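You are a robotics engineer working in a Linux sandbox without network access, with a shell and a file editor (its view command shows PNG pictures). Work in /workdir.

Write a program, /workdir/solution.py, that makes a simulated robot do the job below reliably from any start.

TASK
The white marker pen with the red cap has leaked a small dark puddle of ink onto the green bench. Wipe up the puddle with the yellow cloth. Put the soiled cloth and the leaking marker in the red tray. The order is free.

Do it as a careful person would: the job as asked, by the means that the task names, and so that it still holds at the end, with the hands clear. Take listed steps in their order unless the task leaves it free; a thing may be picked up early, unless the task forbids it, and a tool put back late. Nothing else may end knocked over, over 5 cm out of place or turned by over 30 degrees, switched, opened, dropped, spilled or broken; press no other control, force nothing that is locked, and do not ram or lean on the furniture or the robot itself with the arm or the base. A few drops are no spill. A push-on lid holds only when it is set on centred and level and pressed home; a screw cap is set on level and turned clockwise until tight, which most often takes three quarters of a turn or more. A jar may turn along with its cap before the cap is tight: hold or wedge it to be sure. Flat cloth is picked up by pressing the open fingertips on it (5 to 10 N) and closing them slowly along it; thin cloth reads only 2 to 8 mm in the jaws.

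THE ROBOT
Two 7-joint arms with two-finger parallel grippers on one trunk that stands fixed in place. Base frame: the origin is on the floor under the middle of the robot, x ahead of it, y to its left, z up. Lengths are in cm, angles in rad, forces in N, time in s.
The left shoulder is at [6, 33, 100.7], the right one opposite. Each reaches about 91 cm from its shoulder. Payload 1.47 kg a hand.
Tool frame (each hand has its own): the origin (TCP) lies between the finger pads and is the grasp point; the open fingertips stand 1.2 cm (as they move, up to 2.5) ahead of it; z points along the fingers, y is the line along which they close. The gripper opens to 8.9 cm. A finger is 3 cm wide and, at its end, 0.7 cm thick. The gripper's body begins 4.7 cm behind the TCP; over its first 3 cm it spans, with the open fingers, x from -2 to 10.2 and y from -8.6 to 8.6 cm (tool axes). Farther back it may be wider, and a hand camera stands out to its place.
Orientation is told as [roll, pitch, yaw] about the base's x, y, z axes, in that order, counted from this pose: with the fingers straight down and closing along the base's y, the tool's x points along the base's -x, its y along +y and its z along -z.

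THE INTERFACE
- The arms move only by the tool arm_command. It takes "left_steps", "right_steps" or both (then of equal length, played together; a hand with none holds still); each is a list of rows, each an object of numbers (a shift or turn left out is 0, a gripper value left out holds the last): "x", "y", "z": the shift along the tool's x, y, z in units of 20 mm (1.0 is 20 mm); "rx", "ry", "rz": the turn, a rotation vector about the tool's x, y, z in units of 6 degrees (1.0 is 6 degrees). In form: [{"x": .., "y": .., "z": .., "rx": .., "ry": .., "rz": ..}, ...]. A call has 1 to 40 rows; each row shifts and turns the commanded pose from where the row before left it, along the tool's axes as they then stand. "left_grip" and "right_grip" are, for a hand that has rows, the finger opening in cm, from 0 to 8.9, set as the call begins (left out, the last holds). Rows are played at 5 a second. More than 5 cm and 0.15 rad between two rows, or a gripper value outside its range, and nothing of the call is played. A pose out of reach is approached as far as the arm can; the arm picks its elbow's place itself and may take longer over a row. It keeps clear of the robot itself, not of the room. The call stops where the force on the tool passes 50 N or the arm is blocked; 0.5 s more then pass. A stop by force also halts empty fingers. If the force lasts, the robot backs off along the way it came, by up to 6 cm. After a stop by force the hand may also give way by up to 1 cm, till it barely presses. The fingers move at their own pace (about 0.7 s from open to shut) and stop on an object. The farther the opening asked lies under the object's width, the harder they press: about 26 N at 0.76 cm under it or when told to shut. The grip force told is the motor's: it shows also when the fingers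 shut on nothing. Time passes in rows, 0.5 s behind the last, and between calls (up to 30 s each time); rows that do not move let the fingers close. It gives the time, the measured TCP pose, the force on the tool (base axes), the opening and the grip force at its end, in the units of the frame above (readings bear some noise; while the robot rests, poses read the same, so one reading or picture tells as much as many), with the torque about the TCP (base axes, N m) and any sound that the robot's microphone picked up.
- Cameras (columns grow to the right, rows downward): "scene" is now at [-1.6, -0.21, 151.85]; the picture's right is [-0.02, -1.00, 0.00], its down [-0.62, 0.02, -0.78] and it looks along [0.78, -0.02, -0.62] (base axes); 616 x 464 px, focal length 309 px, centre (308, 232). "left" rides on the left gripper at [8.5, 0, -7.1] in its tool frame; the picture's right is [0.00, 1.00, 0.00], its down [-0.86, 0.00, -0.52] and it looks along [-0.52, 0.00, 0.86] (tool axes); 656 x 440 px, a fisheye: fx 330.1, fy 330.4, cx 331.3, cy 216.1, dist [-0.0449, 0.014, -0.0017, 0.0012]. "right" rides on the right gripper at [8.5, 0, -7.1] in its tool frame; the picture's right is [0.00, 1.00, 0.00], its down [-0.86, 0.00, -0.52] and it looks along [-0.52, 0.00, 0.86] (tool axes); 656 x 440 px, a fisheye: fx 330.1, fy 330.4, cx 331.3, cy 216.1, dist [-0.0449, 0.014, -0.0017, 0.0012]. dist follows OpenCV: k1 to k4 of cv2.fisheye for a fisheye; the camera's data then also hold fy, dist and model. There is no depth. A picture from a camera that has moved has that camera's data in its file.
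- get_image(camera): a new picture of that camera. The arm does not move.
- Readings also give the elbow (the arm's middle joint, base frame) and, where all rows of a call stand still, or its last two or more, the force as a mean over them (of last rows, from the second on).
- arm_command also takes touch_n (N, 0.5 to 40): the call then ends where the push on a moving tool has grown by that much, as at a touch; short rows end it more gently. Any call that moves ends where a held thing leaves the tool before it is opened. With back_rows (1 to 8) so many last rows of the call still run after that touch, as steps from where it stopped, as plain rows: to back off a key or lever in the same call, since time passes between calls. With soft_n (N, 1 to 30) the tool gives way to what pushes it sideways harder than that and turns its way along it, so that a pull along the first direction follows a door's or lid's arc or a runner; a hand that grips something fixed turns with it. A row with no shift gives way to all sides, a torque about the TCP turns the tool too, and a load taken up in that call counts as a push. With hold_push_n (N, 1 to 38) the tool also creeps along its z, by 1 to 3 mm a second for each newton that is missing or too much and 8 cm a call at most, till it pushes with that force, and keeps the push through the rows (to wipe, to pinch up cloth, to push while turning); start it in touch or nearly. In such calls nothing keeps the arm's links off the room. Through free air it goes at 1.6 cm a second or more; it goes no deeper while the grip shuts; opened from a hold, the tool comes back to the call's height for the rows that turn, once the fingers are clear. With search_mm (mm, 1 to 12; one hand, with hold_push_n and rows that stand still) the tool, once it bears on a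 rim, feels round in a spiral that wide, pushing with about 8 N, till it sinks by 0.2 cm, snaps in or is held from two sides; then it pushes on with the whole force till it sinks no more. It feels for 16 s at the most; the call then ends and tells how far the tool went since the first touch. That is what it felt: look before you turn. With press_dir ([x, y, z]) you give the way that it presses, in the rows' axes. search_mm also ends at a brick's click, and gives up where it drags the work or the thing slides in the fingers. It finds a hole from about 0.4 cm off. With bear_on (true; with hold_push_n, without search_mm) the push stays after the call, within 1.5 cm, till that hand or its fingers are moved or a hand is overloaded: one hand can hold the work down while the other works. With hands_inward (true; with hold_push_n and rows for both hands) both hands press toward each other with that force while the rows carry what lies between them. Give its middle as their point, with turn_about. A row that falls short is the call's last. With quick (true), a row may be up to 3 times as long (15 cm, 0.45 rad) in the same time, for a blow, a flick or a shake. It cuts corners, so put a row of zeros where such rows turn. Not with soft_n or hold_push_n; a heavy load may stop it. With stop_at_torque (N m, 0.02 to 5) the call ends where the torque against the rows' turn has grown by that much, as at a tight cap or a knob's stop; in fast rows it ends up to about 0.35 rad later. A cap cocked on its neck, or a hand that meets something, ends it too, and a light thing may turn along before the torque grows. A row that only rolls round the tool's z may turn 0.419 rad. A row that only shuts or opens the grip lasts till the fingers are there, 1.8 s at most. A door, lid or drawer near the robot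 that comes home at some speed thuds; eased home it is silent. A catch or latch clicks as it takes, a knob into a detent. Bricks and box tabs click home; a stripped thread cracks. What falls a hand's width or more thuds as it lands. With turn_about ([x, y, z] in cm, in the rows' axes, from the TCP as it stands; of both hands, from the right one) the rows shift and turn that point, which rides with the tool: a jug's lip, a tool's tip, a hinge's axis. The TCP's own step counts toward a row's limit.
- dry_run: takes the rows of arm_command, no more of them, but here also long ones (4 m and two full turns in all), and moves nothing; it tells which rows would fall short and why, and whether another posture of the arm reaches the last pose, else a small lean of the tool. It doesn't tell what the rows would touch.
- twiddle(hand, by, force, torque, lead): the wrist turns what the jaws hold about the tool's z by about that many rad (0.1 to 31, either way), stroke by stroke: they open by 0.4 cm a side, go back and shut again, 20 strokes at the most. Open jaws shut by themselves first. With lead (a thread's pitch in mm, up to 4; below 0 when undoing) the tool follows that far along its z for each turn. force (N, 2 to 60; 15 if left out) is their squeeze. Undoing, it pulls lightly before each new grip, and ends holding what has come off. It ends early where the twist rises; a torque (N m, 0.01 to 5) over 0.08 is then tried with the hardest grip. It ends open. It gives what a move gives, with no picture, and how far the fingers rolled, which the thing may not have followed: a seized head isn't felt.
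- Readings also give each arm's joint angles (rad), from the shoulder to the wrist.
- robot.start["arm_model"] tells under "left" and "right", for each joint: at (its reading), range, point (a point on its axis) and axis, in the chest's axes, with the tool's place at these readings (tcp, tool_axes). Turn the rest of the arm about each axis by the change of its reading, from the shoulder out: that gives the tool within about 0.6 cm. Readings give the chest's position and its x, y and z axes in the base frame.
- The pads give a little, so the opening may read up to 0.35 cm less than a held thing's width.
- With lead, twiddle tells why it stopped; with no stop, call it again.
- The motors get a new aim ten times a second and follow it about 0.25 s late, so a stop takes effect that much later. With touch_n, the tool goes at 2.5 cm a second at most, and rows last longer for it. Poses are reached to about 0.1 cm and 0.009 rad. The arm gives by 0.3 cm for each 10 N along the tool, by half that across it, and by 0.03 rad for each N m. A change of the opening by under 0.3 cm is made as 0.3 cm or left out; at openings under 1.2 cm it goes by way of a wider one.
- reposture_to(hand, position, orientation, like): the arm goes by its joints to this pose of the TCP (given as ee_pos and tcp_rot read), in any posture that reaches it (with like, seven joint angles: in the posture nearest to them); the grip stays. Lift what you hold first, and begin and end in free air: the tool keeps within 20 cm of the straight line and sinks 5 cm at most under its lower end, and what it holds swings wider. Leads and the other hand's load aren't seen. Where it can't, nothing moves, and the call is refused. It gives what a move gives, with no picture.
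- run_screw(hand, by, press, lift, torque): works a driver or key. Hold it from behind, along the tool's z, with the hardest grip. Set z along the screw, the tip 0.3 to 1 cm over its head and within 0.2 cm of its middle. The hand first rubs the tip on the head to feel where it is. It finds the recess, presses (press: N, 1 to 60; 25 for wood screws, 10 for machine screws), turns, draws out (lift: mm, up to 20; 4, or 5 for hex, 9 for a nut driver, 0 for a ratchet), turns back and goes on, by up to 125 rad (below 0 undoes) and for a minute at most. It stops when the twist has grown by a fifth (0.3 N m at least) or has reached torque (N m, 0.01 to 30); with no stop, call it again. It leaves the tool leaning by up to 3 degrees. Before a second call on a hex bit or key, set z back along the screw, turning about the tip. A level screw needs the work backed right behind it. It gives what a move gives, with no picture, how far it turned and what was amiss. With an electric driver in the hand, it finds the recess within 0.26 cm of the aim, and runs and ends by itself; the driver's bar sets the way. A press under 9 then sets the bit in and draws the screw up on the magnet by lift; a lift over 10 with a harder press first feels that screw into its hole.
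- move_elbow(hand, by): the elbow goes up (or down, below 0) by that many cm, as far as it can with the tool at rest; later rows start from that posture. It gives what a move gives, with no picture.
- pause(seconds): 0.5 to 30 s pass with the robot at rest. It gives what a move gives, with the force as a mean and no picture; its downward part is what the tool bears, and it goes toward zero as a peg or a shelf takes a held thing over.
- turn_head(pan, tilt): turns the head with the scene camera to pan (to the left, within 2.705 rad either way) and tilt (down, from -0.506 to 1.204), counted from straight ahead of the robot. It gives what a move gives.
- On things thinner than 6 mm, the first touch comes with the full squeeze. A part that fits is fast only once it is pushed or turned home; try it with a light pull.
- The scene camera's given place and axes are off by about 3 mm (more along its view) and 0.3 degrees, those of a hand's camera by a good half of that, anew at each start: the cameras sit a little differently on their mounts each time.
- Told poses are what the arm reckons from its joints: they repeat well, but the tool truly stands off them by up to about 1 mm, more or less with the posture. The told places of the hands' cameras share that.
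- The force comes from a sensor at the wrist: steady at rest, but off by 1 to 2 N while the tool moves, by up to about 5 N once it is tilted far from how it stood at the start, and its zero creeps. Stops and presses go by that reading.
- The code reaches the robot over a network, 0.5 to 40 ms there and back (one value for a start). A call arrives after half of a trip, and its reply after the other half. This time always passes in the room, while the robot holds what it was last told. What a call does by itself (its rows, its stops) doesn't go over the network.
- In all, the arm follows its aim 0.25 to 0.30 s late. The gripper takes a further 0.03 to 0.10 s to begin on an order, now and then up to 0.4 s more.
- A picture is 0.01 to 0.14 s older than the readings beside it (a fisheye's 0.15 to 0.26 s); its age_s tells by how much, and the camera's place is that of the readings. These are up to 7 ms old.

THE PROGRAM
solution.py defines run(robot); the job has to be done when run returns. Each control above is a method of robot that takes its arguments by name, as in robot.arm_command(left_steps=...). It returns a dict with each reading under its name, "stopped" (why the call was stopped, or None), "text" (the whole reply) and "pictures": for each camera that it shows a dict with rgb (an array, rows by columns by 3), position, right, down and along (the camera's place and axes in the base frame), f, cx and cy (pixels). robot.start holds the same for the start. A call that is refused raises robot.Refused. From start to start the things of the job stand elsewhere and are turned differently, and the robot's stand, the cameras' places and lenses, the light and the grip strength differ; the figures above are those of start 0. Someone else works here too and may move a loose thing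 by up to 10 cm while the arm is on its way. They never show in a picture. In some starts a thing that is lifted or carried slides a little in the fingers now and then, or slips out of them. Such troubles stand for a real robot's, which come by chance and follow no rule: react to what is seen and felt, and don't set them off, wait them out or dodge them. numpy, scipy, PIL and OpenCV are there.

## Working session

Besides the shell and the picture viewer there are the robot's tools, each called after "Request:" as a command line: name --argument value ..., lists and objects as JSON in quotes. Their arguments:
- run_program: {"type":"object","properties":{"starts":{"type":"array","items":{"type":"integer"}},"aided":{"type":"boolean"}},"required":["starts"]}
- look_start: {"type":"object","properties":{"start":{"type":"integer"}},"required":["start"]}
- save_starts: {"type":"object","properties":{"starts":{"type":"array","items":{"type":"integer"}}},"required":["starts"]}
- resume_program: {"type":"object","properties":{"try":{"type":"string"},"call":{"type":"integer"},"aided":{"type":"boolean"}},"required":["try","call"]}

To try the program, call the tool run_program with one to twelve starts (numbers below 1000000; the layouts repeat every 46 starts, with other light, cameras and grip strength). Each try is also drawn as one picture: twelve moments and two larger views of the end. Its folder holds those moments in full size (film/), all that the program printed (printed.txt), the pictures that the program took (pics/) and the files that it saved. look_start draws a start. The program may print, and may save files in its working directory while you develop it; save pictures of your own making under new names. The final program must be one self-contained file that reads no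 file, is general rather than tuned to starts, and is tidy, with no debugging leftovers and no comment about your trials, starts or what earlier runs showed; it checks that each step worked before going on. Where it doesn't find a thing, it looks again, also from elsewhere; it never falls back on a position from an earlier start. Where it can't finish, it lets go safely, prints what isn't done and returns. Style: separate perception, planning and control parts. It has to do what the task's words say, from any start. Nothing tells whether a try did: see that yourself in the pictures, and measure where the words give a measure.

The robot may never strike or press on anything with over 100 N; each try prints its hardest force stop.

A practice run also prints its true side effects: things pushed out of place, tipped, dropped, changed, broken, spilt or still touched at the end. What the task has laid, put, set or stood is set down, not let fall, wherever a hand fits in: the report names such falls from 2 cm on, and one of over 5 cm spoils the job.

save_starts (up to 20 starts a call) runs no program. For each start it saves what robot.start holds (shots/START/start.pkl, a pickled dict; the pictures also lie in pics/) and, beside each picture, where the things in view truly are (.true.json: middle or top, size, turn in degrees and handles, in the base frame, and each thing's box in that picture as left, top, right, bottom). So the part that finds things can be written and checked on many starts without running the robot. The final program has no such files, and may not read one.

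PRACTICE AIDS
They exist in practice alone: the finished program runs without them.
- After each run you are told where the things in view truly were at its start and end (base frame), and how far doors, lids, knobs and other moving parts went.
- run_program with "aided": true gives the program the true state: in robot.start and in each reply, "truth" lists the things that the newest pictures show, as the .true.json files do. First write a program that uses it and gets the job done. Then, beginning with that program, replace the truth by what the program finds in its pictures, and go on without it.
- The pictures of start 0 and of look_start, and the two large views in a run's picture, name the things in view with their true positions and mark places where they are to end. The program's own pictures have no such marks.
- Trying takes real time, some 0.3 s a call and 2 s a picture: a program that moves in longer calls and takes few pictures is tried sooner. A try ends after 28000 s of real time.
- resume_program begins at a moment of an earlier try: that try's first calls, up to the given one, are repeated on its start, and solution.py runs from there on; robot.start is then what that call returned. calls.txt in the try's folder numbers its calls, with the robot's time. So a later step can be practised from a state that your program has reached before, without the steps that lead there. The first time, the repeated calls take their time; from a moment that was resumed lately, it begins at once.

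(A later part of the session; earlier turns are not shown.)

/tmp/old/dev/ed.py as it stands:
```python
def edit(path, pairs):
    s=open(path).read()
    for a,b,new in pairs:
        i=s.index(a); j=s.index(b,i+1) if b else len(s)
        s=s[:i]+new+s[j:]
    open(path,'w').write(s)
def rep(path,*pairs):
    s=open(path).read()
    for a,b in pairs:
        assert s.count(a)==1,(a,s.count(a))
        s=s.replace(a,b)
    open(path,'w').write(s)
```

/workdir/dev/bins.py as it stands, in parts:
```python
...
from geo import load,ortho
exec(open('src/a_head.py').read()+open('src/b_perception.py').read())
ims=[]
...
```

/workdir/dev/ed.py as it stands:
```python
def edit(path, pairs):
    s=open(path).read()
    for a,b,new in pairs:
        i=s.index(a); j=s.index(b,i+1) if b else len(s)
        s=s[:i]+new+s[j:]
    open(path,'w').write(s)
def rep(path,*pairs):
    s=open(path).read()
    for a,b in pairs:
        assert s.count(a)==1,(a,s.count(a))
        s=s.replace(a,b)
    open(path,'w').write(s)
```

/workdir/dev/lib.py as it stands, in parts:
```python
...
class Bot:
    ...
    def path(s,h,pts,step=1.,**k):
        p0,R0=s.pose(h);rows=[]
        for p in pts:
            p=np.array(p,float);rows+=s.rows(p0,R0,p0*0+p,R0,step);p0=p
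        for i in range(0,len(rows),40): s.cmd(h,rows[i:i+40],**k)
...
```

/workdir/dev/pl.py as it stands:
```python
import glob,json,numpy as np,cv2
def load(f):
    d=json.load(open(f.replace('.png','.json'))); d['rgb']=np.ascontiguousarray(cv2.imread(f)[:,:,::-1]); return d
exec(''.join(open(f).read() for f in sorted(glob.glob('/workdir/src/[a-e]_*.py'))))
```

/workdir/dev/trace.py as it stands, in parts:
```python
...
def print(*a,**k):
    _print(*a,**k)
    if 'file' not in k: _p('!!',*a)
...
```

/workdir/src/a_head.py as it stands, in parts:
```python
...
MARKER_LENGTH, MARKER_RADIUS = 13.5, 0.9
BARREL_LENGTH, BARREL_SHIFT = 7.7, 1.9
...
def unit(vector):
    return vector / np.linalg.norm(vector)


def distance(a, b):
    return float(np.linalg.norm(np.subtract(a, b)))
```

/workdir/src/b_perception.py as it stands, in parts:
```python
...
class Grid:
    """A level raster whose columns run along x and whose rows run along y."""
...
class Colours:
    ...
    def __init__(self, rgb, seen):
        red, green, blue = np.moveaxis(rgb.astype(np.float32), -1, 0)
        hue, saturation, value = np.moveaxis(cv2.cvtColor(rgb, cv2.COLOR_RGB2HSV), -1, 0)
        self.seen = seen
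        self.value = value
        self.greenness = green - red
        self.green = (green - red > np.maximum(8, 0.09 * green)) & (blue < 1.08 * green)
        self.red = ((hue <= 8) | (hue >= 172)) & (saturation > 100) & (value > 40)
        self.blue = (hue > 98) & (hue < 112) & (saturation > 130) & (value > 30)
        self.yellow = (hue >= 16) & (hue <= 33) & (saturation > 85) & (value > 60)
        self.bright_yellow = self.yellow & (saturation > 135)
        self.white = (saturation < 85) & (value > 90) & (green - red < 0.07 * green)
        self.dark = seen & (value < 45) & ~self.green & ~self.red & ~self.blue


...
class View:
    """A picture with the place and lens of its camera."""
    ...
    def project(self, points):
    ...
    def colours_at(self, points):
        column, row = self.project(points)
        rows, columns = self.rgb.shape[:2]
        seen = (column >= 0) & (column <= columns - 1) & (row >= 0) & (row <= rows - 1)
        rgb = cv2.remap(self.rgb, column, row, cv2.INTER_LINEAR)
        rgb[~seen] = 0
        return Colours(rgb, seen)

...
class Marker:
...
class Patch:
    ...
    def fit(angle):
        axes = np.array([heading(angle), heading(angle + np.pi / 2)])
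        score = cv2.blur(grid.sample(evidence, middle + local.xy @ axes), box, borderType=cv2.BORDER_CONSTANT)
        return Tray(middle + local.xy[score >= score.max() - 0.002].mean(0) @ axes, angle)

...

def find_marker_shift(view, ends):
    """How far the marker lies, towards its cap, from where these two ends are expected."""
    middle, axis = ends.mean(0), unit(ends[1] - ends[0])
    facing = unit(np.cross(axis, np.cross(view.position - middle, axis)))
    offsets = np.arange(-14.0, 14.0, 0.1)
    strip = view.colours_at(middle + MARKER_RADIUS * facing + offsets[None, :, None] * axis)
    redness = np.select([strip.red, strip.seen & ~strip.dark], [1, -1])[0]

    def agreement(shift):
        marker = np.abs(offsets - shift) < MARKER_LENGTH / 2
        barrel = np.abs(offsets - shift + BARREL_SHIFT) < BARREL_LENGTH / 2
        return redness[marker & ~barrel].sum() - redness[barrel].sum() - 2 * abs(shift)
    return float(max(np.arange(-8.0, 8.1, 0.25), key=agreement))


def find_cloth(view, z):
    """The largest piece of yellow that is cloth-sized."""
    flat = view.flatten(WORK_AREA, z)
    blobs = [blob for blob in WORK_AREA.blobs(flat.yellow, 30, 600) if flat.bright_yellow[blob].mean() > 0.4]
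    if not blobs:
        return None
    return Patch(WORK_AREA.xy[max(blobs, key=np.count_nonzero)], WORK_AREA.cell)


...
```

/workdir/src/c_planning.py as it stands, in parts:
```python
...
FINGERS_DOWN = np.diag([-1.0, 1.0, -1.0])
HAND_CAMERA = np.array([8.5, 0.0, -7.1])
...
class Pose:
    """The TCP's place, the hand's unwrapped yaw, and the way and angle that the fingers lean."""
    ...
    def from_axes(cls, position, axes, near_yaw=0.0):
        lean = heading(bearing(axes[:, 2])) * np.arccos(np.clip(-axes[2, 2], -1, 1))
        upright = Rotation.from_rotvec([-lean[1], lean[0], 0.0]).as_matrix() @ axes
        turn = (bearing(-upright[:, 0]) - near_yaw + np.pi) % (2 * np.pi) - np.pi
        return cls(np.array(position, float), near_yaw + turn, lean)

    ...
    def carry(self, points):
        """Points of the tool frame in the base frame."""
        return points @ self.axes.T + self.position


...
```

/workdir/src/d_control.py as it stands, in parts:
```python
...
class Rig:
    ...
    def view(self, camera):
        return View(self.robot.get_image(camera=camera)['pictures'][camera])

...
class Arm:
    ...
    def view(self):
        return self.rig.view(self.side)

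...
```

View /workdir/v/m.png

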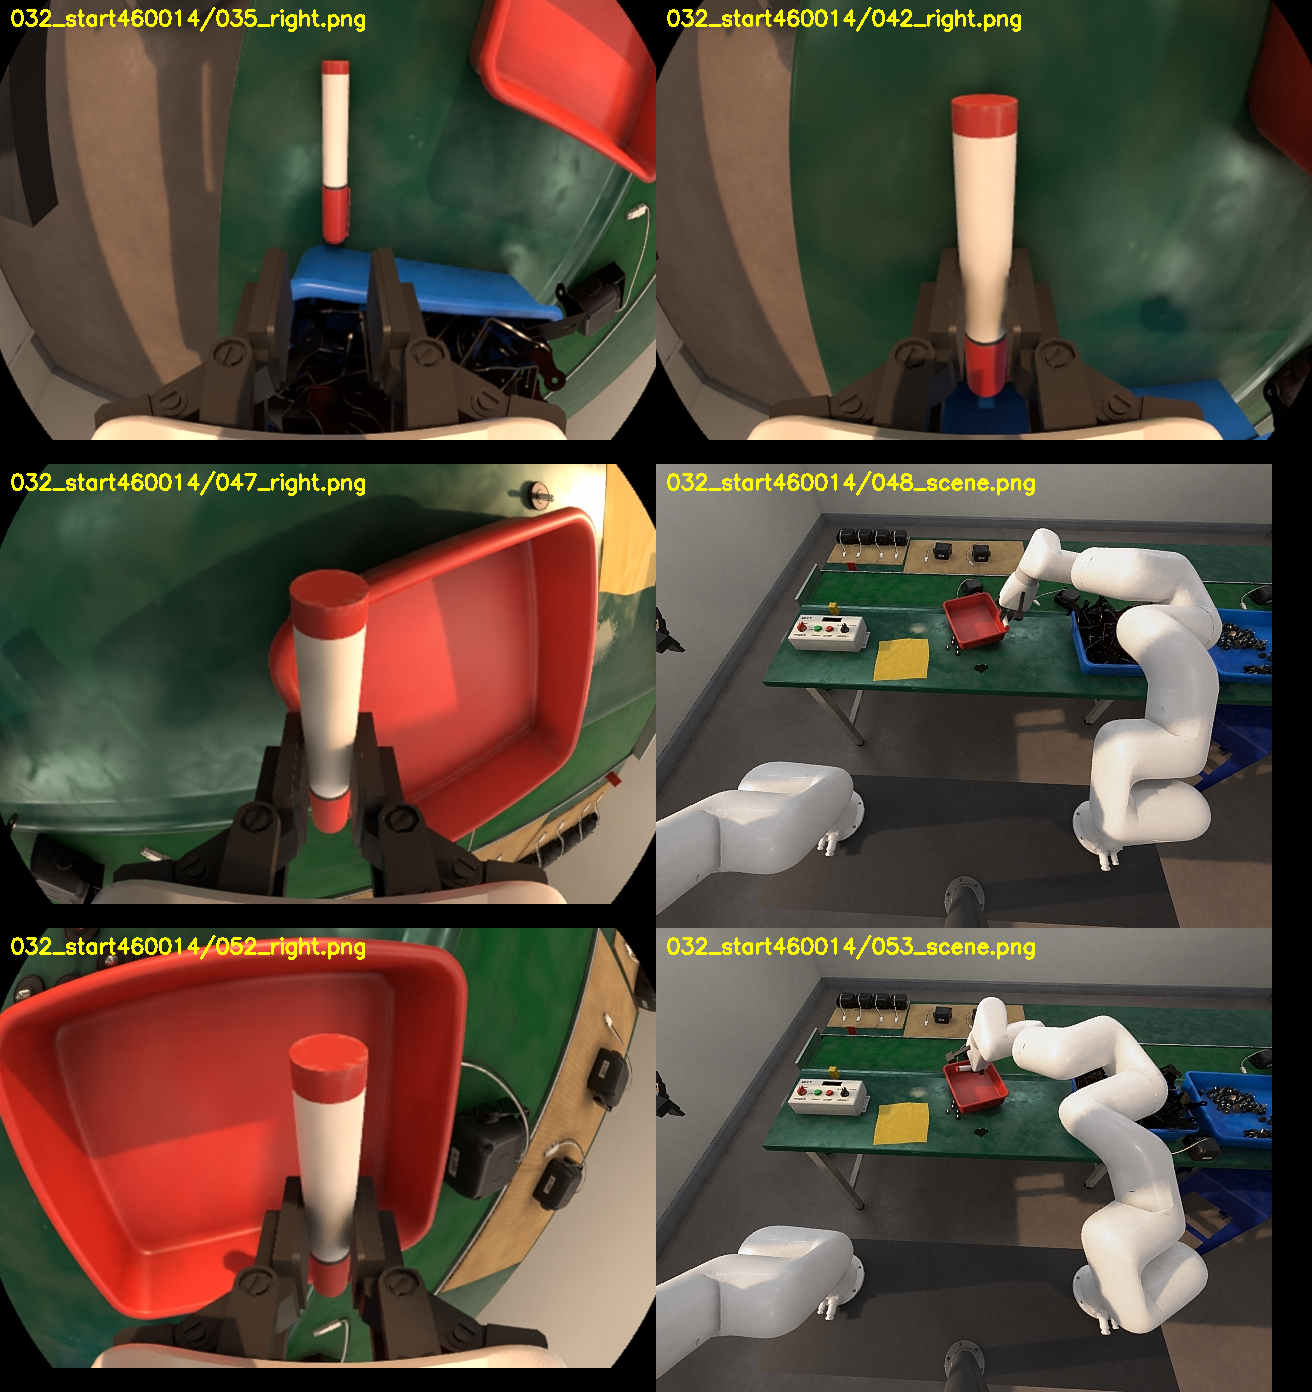

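```bash
cd /workdir && cat > /tmp/e6.py <<'EOF'
import sys; sys.path.insert(0,'dev')
from ed import *
edit('src/b_perception.py',[('def find_marker_shift','def find_cloth','''def find_hold(view, hand, held):
    """The marker's axis in the tool frame, allowing that it slid or swung in the fingers since it lay at held."""
    axis = unit(held[-1] - held[0])
    gripped = held[0] - held[0, 0] / axis[0] * axis
    eye = (view.position - hand.position) @ hand.axes
    lengthwise = np.linspace(-0.5, 0.5, 32) * BARREL_LENGTH - BARREL_SHIFT + (held.mean(0) - gripped) @ axis
    sideways = np.linspace(-0.9, 0.9, 9)[:, None]
    shifts = np.arange(-8.0, 8.1, 0.2)
    fits = []
    for swing in np.radians(np.arange(-60, 61, 3)):
        swung = Rotation.from_rotvec([0.0, swing, 0.0]).apply(axis)
        to_eye = np.cross(swung, np.cross(eye - gripped, swung))
        skin = MARKER_RADIUS * (sideways * (0, 1, 0) + np.sqrt(1 - sideways ** 2) * unit(to_eye))
        barrels = gripped + np.multiply.outer(shifts[:, None] + lengthwise, swung)[:, :, None] + skin
        barrels = barrels.reshape(len(shifts), -1, 3)
        seen = view.colours_at(hand.carry(barrels))
        evidence = np.select([seen.white, seen.red | seen.green | seen.blue], [1, -1])
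        in_picture = np.linalg.norm(to_eye) / np.linalg.norm(barrels - eye, axis=-1) ** 3
        scores = 100 * (evidence * in_picture).mean(1) - 0.005 * np.abs(shifts) - 0.05 * abs(swing)
        offsets = (held - gripped) @ axis + shifts[scores.argmax()]
        fits.append((scores.max(), gripped + np.multiply.outer(offsets, swung)))
    return max(fits, key=lambda fit: fit[0])[1]


''')])
EOF
python3 /tmp/e6.py; cat > dev/thold.py <<'EOF'
import sys,re; sys.path.insert(0,'dev')
from pl import *
import time
CAM=np.array([[0,1,0],[-0.8559,0,-0.5172],[-0.5172,0,0.8559]])
def hand_of(v):
    axes=v.axes.T@CAM
    return Pose.from_axes(v.position-axes@HAND_CAMERA,axes)
def holding(v):
    p=v.rgb
    return p[330:400,255:275].mean()<70 and p[330:400,385:400].mean()<70 and p[250:330,320:340].mean()>90
tiles=[]
fs=[f for pat in sys.argv[1:] for f in sorted(glob.glob(f'runs/{pat}/pics/*_right.png'))]
for f in fs:
    v=View(load(f))
    if not holding(v): continue
    h=hand_of(v); best=None
    for s in (1,-1):
        held=np.array([(s*o,0,1.55) for o in np.linspace(-6.75,6.75,7)])
        t0=time.time(); r=find_hold(v,h,held); dt=time.time()-t0
        ax=unit(r[-1]-r[0]); cap=r[-1]-np.multiply.outer(np.linspace(.5,4,20),ax); beyond=r[0]-np.multiply.outer(np.linspace(.8,3,20),ax)
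        k=v.colours_at(h.carry(cap)[None]).red.mean()-0.5*v.colours_at(h.carry(beyond)[None]).red.mean()-0.05*abs(r.mean(0)[0])
        if best is None or k>best[0]: best=(k,r,ax)
    _,r,ax=best
    sw=np.degrees(np.arctan(ax[2]/ax[0])); 
    im=v.rgb.copy()
    for u in (-BARREL_LENGTH/2,BARREL_LENGTH/2):
        c=r.mean(0)+(u-BARREL_SHIFT)*ax; n=np.cross(ax,(0,1,0))
        ring=np.array([c+0.9*(np.cos(a)*n+np.sin(a)*np.array([0,1,0])) for a in np.linspace(0,6.3,30)])
        cc,rr=v.project(h.carry(ring)); cv2.polylines(im,[np.c_[cc,rr].astype(np.int32)],False,(0,255,255),1)
    im=np.ascontiguousarray(im[:,260:400]); cv2.putText(im,'%+.0f %+.1f'%(sw,r.mean(0)[0]),(2,20),0,0.6,(255,255,0),2); cv2.putText(im,f[10:-10].replace('/pics',''),(2,435),0,0.4,(0,0,255),1)
    tiles.append(im); print(f,'swing %+.0f centre %+.1f  %.2fs'%(sw,r.mean(0)[0],dt))
n=12
while len(tiles)%n: tiles.append(tiles[0]*0)
cv2.imwrite('v/m.png',np.vstack([np.hstack(tiles[i:i+n]) for i in range(0,min(len(tiles),36),n)])[:,:,::-1])
EOF
python3 dev/thold.py '032_*' | tail -3
```

```text
runs/032_start93/pics/006_right.png swing -42 centre +4.9  0.12s
runs/032_start93/pics/026_right.png swing -51 centre +4.2  0.11s
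runs/032_start93/pics/030_right.png swing -51 centre +4.2  0.11s
```

View /workdir/v/m.png

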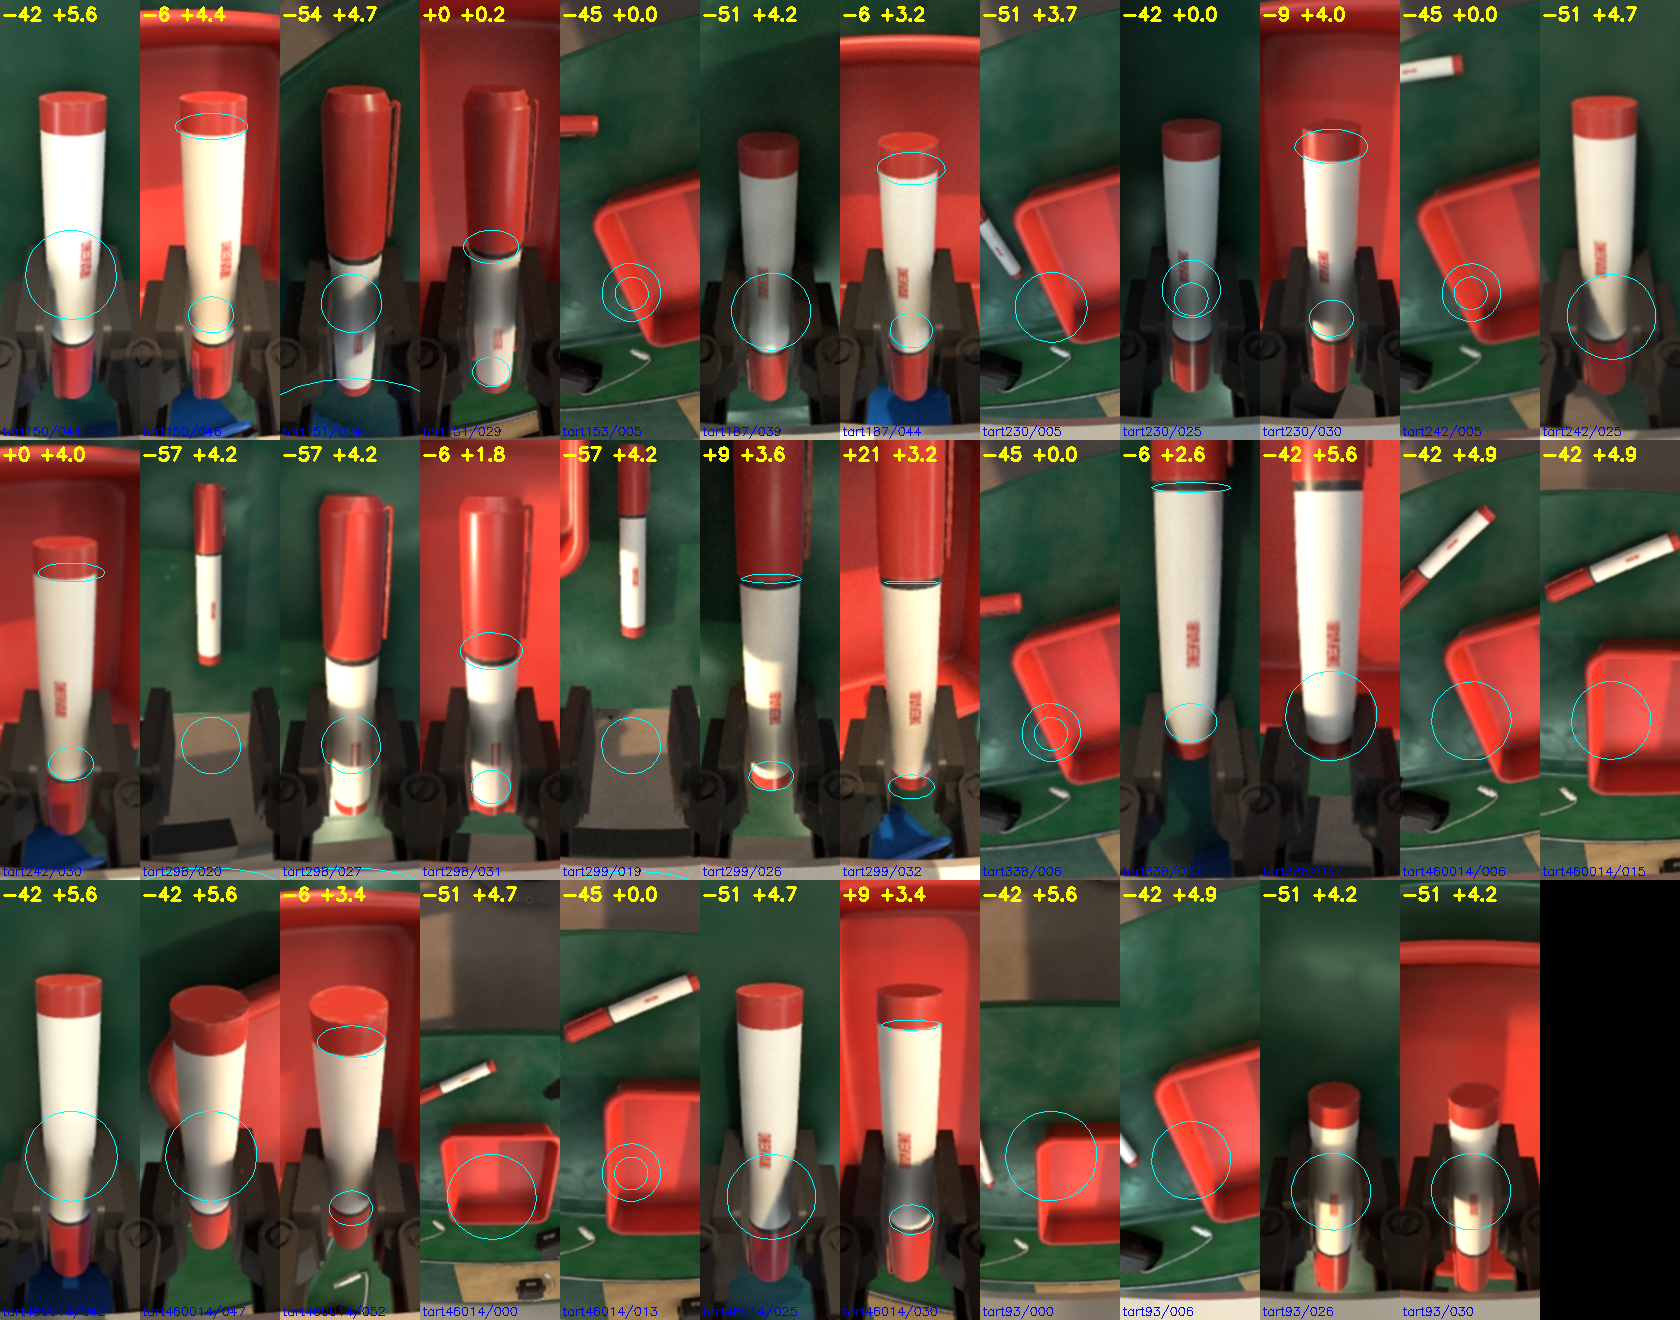

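```bash
cd /workdir && cat > /tmp/e7.py <<'EOF'
import sys; sys.path.insert(0,'dev')
from ed import *
edit('src/b_perception.py',[('def find_hold','def find_cloth','''def find_hold(view, hand, held):
    """The marker's axis in the tool frame, allowing that it slid or swung in the fingers since it lay at held.

    The barrel is put where its outline takes in the most white and the least colour.
    """
    axis = unit(held[-1] - held[0])
    gripped = held[0] - held[0, 0] / axis[0] * axis
    offsets = (held - gripped) @ axis
    window = np.insert(Grid((2.5, 0.0), (9.5, 1.6), 0.08).xy, 2, gripped[2], axis=-1)
    seen = view.colours_at(hand.carry(window))
    evidence = np.select([seen.white, seen.red | seen.green | seen.blue], [1.0, -1.0]).ravel()
    eye = (view.position - hand.position) @ hand.axes
    rays = window.reshape(-1, 3) - eye
    shifts = np.arange(-8.0, 8.1, 0.2)
    fits = []
    for swing in np.radians(np.arange(-60, 61, 3)):
        swung = Rotation.from_rotvec([0.0, swing, 0.0]).apply(axis)
        hits = hits_on_cylinder(eye - gripped, rays, swung, MARKER_RADIUS)
        on_barrel = np.abs(hits - (offsets.mean() - BARREL_SHIFT + shifts[:, None])) < BARREL_LENGTH / 2
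        scores = on_barrel @ evidence - 10 * np.abs(shifts) - 150 * abs(swing)
        fits.append((scores.max(), gripped + np.multiply.outer(offsets + shifts[scores.argmax()], swung)))
    return max(fits, key=lambda fit: fit[0])[1]


def hits_on_cylinder(eye, rays, axis, radius):
    """How far along a cylinder through the origin each ray from the eye meets it; infinite where it passes by."""
    start, across = np.cross(eye, axis), np.cross(rays, axis)
    squared, inward = (across ** 2).sum(1), -across @ start
    depth = inward ** 2 - squared * (start @ start - radius ** 2)
    travelled = (inward - np.sqrt(np.abs(depth))) / squared
    return np.where((depth > 0) & (travelled > 0), eye @ axis + travelled * (rays @ axis), np.inf)


''')])
rep('dev/thold.py',("    return p[330:400,255:275].mean()<70 and p[330:400,385:400].mean()<70 and p[250:330,320:340].mean()>90","    return p[300:400,280:298].mean()<70 and p[300:400,364:380].mean()<70 and (p[270:380,325:335].mean(-1)>70).mean()>0.5"),
("        k=v.colours_at","        c=r.mean(0)+np.multiply.outer(np.linspace(-5.5,1.7,20),ax)\n        k=v.colours_at(h.carry(c)[None]).white.mean()-abs(np.arctan(ax[2]/ax[0]))+v.colours_at"))
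EOF
python3 /tmp/e7.py; python3 dev/thold.py '032_*' | tail -3
```

```text
runs/032_start93/pics/026_right.png swing -3 centre -3.0  0.09s
runs/032_start93/pics/030_right.png swing -3 centre +1.0  0.08s
runs/032_start93/pics/044_right.png swing +0 centre +1.2  0.08s
```

View /workdir/v/m.png

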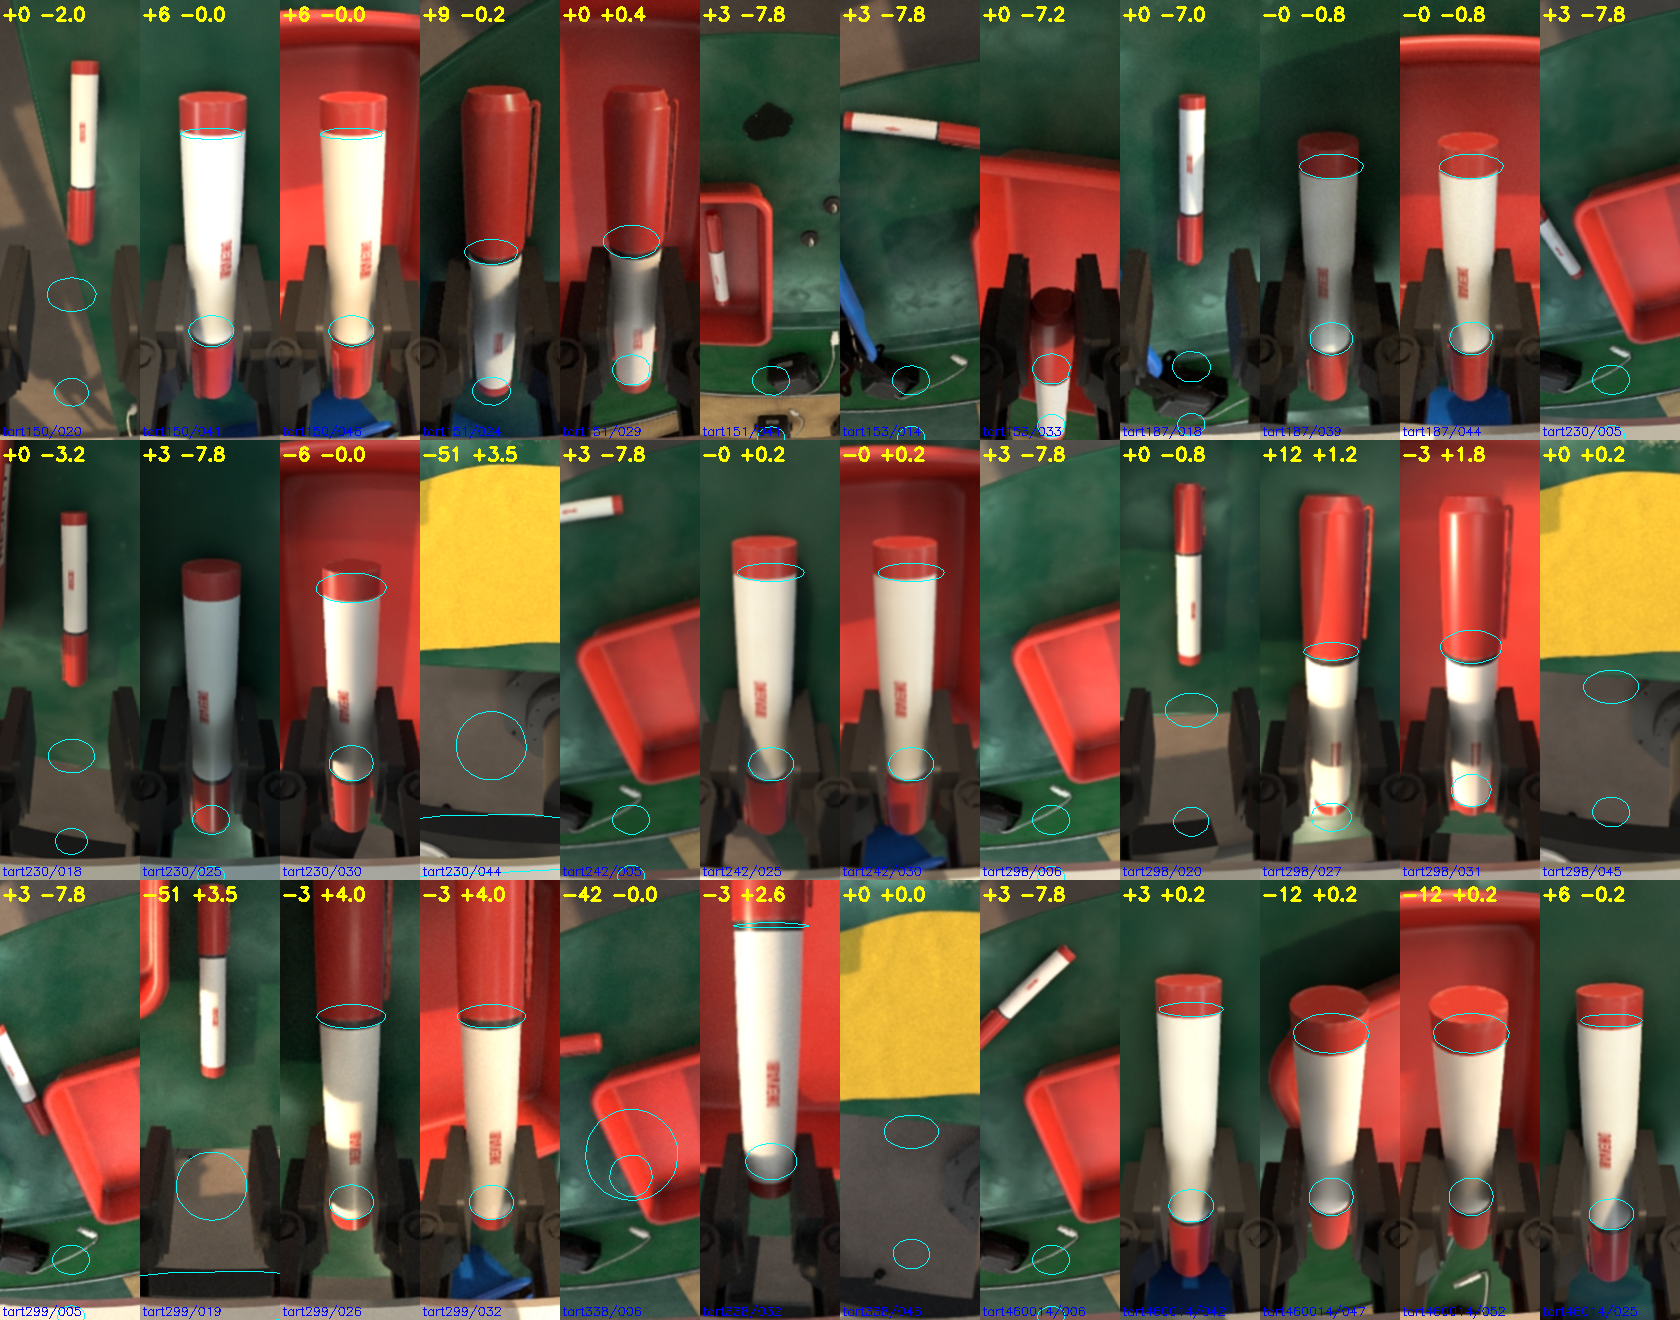

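```bash
cd /workdir && cat dev/trace.py | head -50; sed -n 50,60p runs/032_start460014/trace.txt | cut -c1-150
```

```text
# ---- dev trace
import traceback as _tb
_log=open('trace.txt','w')
def _p(*a): print(*a,file=_log,flush=True)
_cmd=Rig.command
def _command(self,**a):
    r=_cmd(self,**a); l=self.readings
    h='left' if 'left_steps' in a else 'right'
    st=[f.name for f in _tb.extract_stack() if f.name not in('_command','play','run','persist','<module>','_run_code','_run_module_as_main')][-3:]
    extra=[x for x in l['text'].split('\n') if any(w in x for w in ('short','sound','heard','thud','reach'))]
    _p(l['time_s'],h[0],'/'.join(st),len(a[h+'_steps']),l[h+'_ee_pos'],l[h+'_tcp_rot'],'F',l[h+'_force'],'gap',l[h+'_finger_gap'],'j',[round(x,1) for x in l[h+'_joint angles']],(r or '')[:75],' '.join(extra)[:200])
    return r
Rig.command=_command
_print=print
def print(*a,**k):
    _print(*a,**k)
    if 'file' not in k: _p('!!',*a)
def _wrap(name,fmt):
    f=globals()[name]
    def g(*a,**k):
        r=f(*a,**k); _p('   >',name,'None' if r is None else fmt(r)); return r
    globals()[name]=g
_P=lambda p:f'{p.position.round(2)} yaw {np.degrees(p.yaw):.0f} lean {np.degrees(p.lean).round(0)}'
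for n in ('plan_marker_placing','plan_pinch','plan_run_up','plan_cloth_placing'): _wrap(n,_P)
for n in ('find_tray','find_marker'): _wrap(n,lambda m:f'{m.centre.round(2)} {np.degrees(m.angle):.1f}')
for n in ('find_cloth','find_puddle','find_ink'): _wrap(n,lambda m:f'{m.centre.round(2) if m.area else None} area {m.area:.3f}')
for n in ('find_bench_height','plan_free_spot','find_marker_shift'): _wrap(n,str)
for n in ('plan_marker_grasp','plan_rolling'): _wrap(n,lambda a:_P(a.pose)+f' stroke {a.stroke}')
_wrap('plan_tray_push',lambda r:[_P(p) for p in r])
_wrap('plan_low_route',lambda r:[p.position.round(1) for p in r])
_call=Rig.call
def _c(self,control,**a):
    r=_call(self,control,**a)
    if control!='arm_command': l=self.readings; h=a['hand']; _p(l['time_s'],h[0],control,l[h+'_ee_pos'],l[h+'_tcp_rot'],l[h+'_joint angles'],r)
    return r
Rig.call=_c
_fi=find_ink
def find_ink(view,bench,puddle):
    g=Grid(puddle.centre,8.0,0.05); col,row=view.project(np.dstack([g.xy,np.full(g.shape,bench)]))
    import os
    n=len([f for f in os.listdir('.') if f.startswith('ink')])
    cv2.imwrite(f'ink{n}.png',cv2.remap(np.ascontiguousarray(view.camera['rgb']),col,row,cv2.INTER_CUBIC)[:,:,::-1])
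    return _fi(view,bench,puddle)
49.7 r pick_up_marker/come_down/feel 15 [53.0, -29.15, 79.48] [0.005, -0.002, -1.333] F [0.0, 0.1, 0.4] gap 2.96 j [0.2, 0.3, -0.1, 2.2, 0.0, 0.6, -1.
51.8 r pick_up_marker/come_down/feel 11 [52.95, -29.15, 78.48] [-0.003, 0.0, -1.333] F [0.1, -0.2, 0.7] gap 2.92 j [0.2, 0.3, -0.1, 2.2, 0.0, 0.6, -1.
53.1 r pick_up_marker/come_down/feel 6 [52.97, -29.14, 78.48] [-0.005, 0.0, -1.333] F [0.4, -0.1, 0.0] gap 2.92 j [0.2, 0.3, -0.1, 2.2, 0.0, 0.6, -1.8
54.2 r stow_marker/pick_up_marker/set_opening 2 [53.0, -29.13, 78.5] [-0.003, 0.0, -1.333] F [0.6, 0.3, 0.4] gap 1.68 j [0.2, 0.3, -0.1, 2.2, 0.0, 0.6
   > find_marker_shift -0.25
55.6 r stow_marker/pick_up_marker/move 4 [52.86, -29.09, 84.09] [-0.005, 0.021, -1.335] F [1.7, 1.1, -9.7] gap 1.68 j [0.1, 0.2, -0.1, 2.2, 0.0, 0.8, 
   > plan_marker_placing [70.44 -9.43 79.37] yaw -0 lean [ 0. 16.]
   > plan_low_route [array([ 52.9, -29.1,  85.2]), array([ 70.4, -11. ,  85. ])]
56.4 r stow_marker/lay_marker_in_tray/move 1 [52.9, -29.14, 85.26] [-0.003, 0.022, -1.34] F [-0.9, 1.5, -9.0] gap 1.68 j [0.1, 0.2, -0.1, 2.2, 0.0, 0.
59.8 r stow_marker/lay_marker_in_tray/move 14 [70.48, -11.04, 85.14] [0.265, -0.009, 0.005] F [0.3, -1.0, 0.7] gap 1.68 j [0.1, 0.8, 0.3, 1.3, 0.1, 1.
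   > find_marker_shift 0.0
```

```bash
cd /workdir && cat > dev/holds.py <<'EOF'
import sys,re,pickle,os; sys.path.insert(0,'dev')
from pl import *
CAM=np.array([[0,1,0],[-0.8559,0,-0.5172],[-0.5172,0,0.8559]])
out=[]
for d in sorted(glob.glob('runs/0[1-9][0-9]_*')):
    if not os.path.exists(d+'/trace.txt'): continue
    pics=[]
    for f in sorted(glob.glob(d+'/pics/*_right.json')):
        j=json.load(open(f)); A=np.array([j['right'],j['down'],j['along']]).T@CAM
        pics.append((f[:-5]+'.png',np.array(j['position'])-A@HAND_CAMERA))
    mk=pose=held=None; fresh=False
    for l in open(d+'/trace.txt'):
        m=re.match(r'\s+> find_marker \[\s*(\S+)\s+(\S+?)\s*\] (\S+)',l)
        if m: mk=Marker(np.array([float(m[1]),float(m[2])]),np.radians(float(m[3])))
        m=re.match(r'\S+ r (\S+) \d+ (\[.*?\]) (\[.*?\])',l)
        if m:
            pose=Pose.from_axes(eval(m[2]),Rotation.from_euler('xyz',eval(m[3])).as_matrix()@FINGERS_DOWN)
            if 'pick_up_marker/set_opening' in m[1]: held=(mk.axis(76.9)-pose.position)@pose.axes*(1,0,1); fresh=True
        m=re.match(r'\s+> find_marker_shift (\S+)',l)
        if m and held is not None:
            f,p=min(pics,key=lambda q:distance(q[1],pose.position))
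            if distance(p,pose.position)<0.3: out.append((f,pose.position,pose.axes,held.copy(),float(m[1]),fresh))
            held=held+float(m[1])*unit(held[-1]-held[0]); fresh=False
pickle.dump(out,open('/tmp/holds.pkl','wb')); print(len(out))
EOF
python3 dev/holds.py; cat > dev/thold.py <<'EOF'
import sys,re,pickle; sys.path.insert(0,'dev')
from pl import *
from multiprocessing import Pool
H=pickle.load(open('/tmp/holds.pkl','rb'))
def job(x):
    f,p,A,held,old,fresh=x
    v=View(load(f)); h=Pose.from_axes(p,A); r=find_hold(v,h,held); ax=unit(r[-1]-r[0]); a0=unit(held[-1]-held[0])
    sw=np.degrees(np.arcsin(np.cross(a0,ax)[1]))
    def off(q): a=unit(q[-1]-q[0]); g=q[0]-q[0,0]/a[0]*a; return (q.mean(0)-g)@a
    sh=off(r)-off(held)
    im=v.rgb.copy()
    for u in (-BARREL_LENGTH/2,BARREL_LENGTH/2):
        c=r.mean(0)+(u-BARREL_SHIFT)*ax; n=np.cross(ax,(0,1,0))
        ring=np.array([c+0.9*(np.cos(a)*n+np.sin(a)*np.array([0,1,0])) for a in np.linspace(0,6.3,30)])
        cc,rr=v.project(h.carry(ring)); cv2.polylines(im,[np.c_[cc,rr].astype(np.int32)],False,(0,255,255),1)
    im=np.ascontiguousarray(im[:,265:395]); cv2.putText(im,'%+.0f %+.1f/%+.1f'%(sw,sh,old),(2,16),0,0.5,(255,255,0),1); cv2.putText(im,f[5:-10].replace('/pics','').replace('start',''),(2,435),0,0.45,(0,0,255),1)
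    return sw,sh-old,im,f,fresh
with Pool(2) as P: R=P.map(job,H)
sw=np.array([r[0] for r in R]); sh=np.array([r[1] for r in R])
print(len(R),'swing',dict(zip(*[x.tolist() for x in np.unique(np.rint(sw),return_counts=True)]))); print('shift diff',np.percentile(sh,[0,2,10,50,90,98,100]).round(2))
bad=sorted(R,key=lambda r:-(abs(r[0])/10+abs(r[1])))[:24]
cv2.imwrite('v/m.png',np.vstack([np.hstack([r[2] for r in bad[i:i+12]]) for i in (0,12)])[:,:,::-1])
EOF
cat > /tmp/e8.py <<'EOF'
import sys; sys.path.insert(0,'dev')
from ed import *
rep('src/b_perception.py',("np.select([seen.white, seen.red | seen.green | seen.blue], [1.0, -1.0]).ravel()","np.select([seen.grey, seen.vivid], [1.0, -1.0]).ravel()"),
("        self.greenness = green - red\n",""),
("        self.dark = seen","        self.grey = (saturation < 75) & (value > 75)\n        self.vivid = (saturation > 100) & (value > 25)\n        self.dark = seen"),
("- 150 * abs(swing)","- 500 * abs(swing)"))
EOF
grep -n greenness src/*; python3 /tmp/e8.py; python3 dev/thold.py
```

```text
189
src/b_perception.py:51:        self.greenness = green - red
189 swing {-21.0: 1, -18.0: 1, -15.0: 1, -12.0: 1, -9.0: 2, -6.0: 10, -3.0: 31, -0.0: 134, 3.0: 6, 12.0: 2}
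shift diff [-8.   -0.66 -0.4   0.2   0.9   1.56  2.8 ]
```

View /workdir/v/m.png

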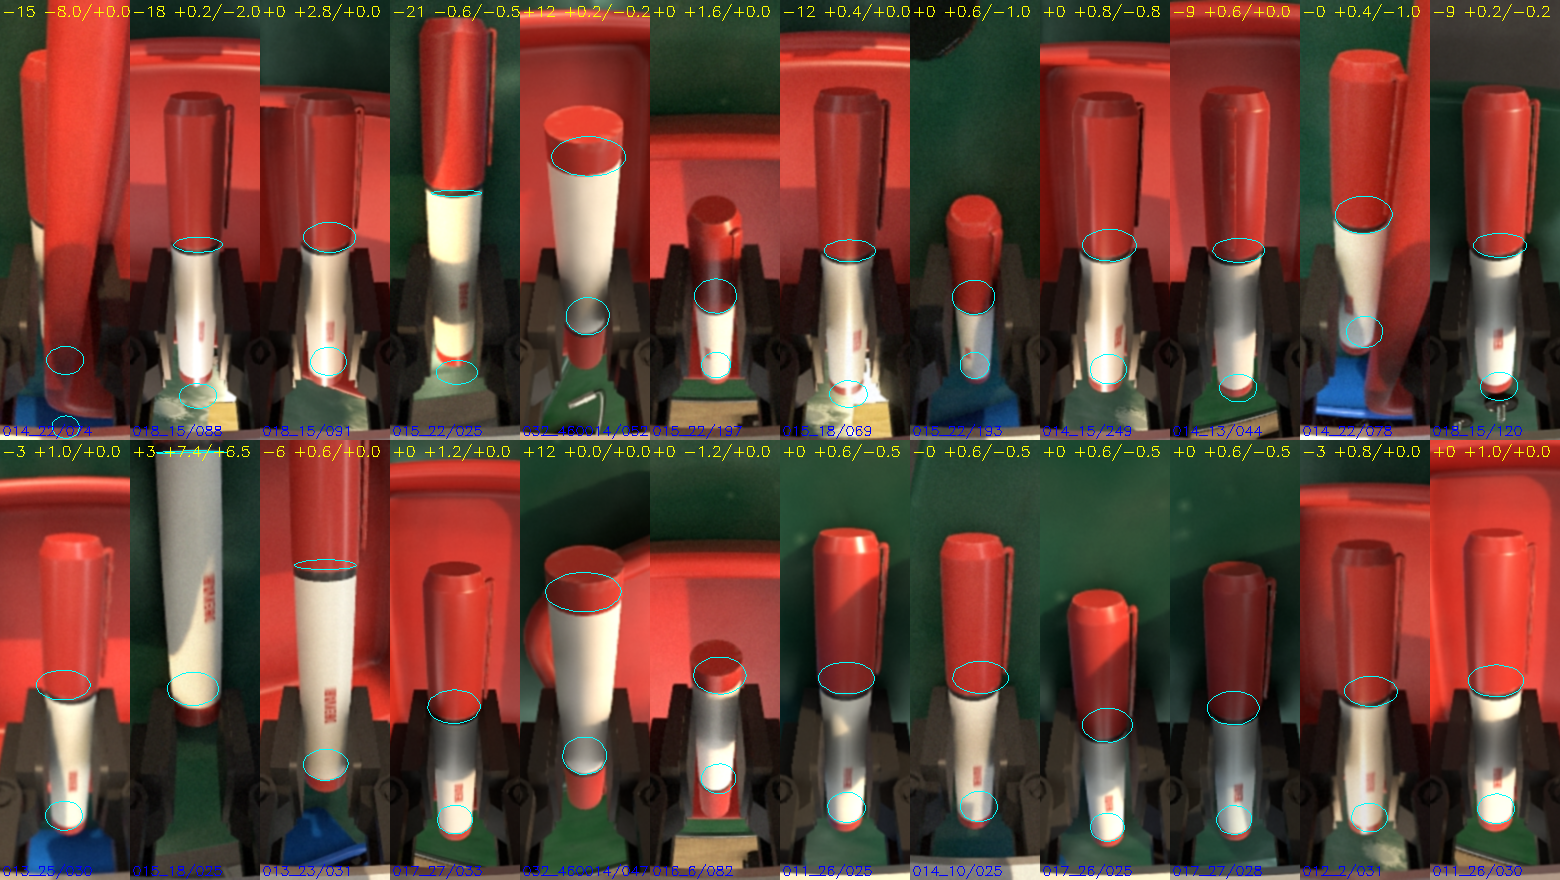

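```bash
cd /workdir && cat > /tmp/e9.py <<'EOF'
import sys; sys.path.insert(0,'dev')
from ed import *
rep('src/b_perception.py',("    evidence = np.select([seen.grey, seen.vivid], [1.0, -1.0]).ravel()\n",
"""    for_barrel = np.select([seen.reddish, seen.grey, seen.vivid], [-2.0, 1.0, -1.0]).ravel()
    for_collars = np.select([seen.reddish, seen.grey | seen.vivid], [1.0, -1.0]).ravel()
"""),
("""        on_barrel = np.abs(hits - (offsets.mean() - BARREL_SHIFT + shifts[:, None])) < BARREL_LENGTH / 2
        scores = on_barrel @ evidence - 10""","""        beyond = np.abs(hits - (offsets.mean() - BARREL_SHIFT + shifts[:, None])) - BARREL_LENGTH / 2
        scores = (beyond < 0) @ for_barrel + (np.abs(beyond - 0.5) < 0.5) @ for_collars - 10"""),
("        self.vivid =","        self.reddish = (red > 1.3 * green) & (red > 1.3 * blue) & (value > 40) & (hue % 172 <= 8)\n        self.vivid ="))
EOF
python3 /tmp/e9.py; python3 dev/thold.py
```

```text
189 swing {-57.0: 1, -48.0: 1, -45.0: 1, -24.0: 1, -18.0: 1, -15.0: 3, -12.0: 3, -9.0: 6, -6.0: 24, -3.0: 46, 0.0: 84, 3.0: 9, 6.0: 2, 9.0: 1, 12.0: 2, 39.0: 1, 42.0: 3}
shift diff [-6.6  -5.52 -0.25  0.2   1.    1.65  2.8 ]
```

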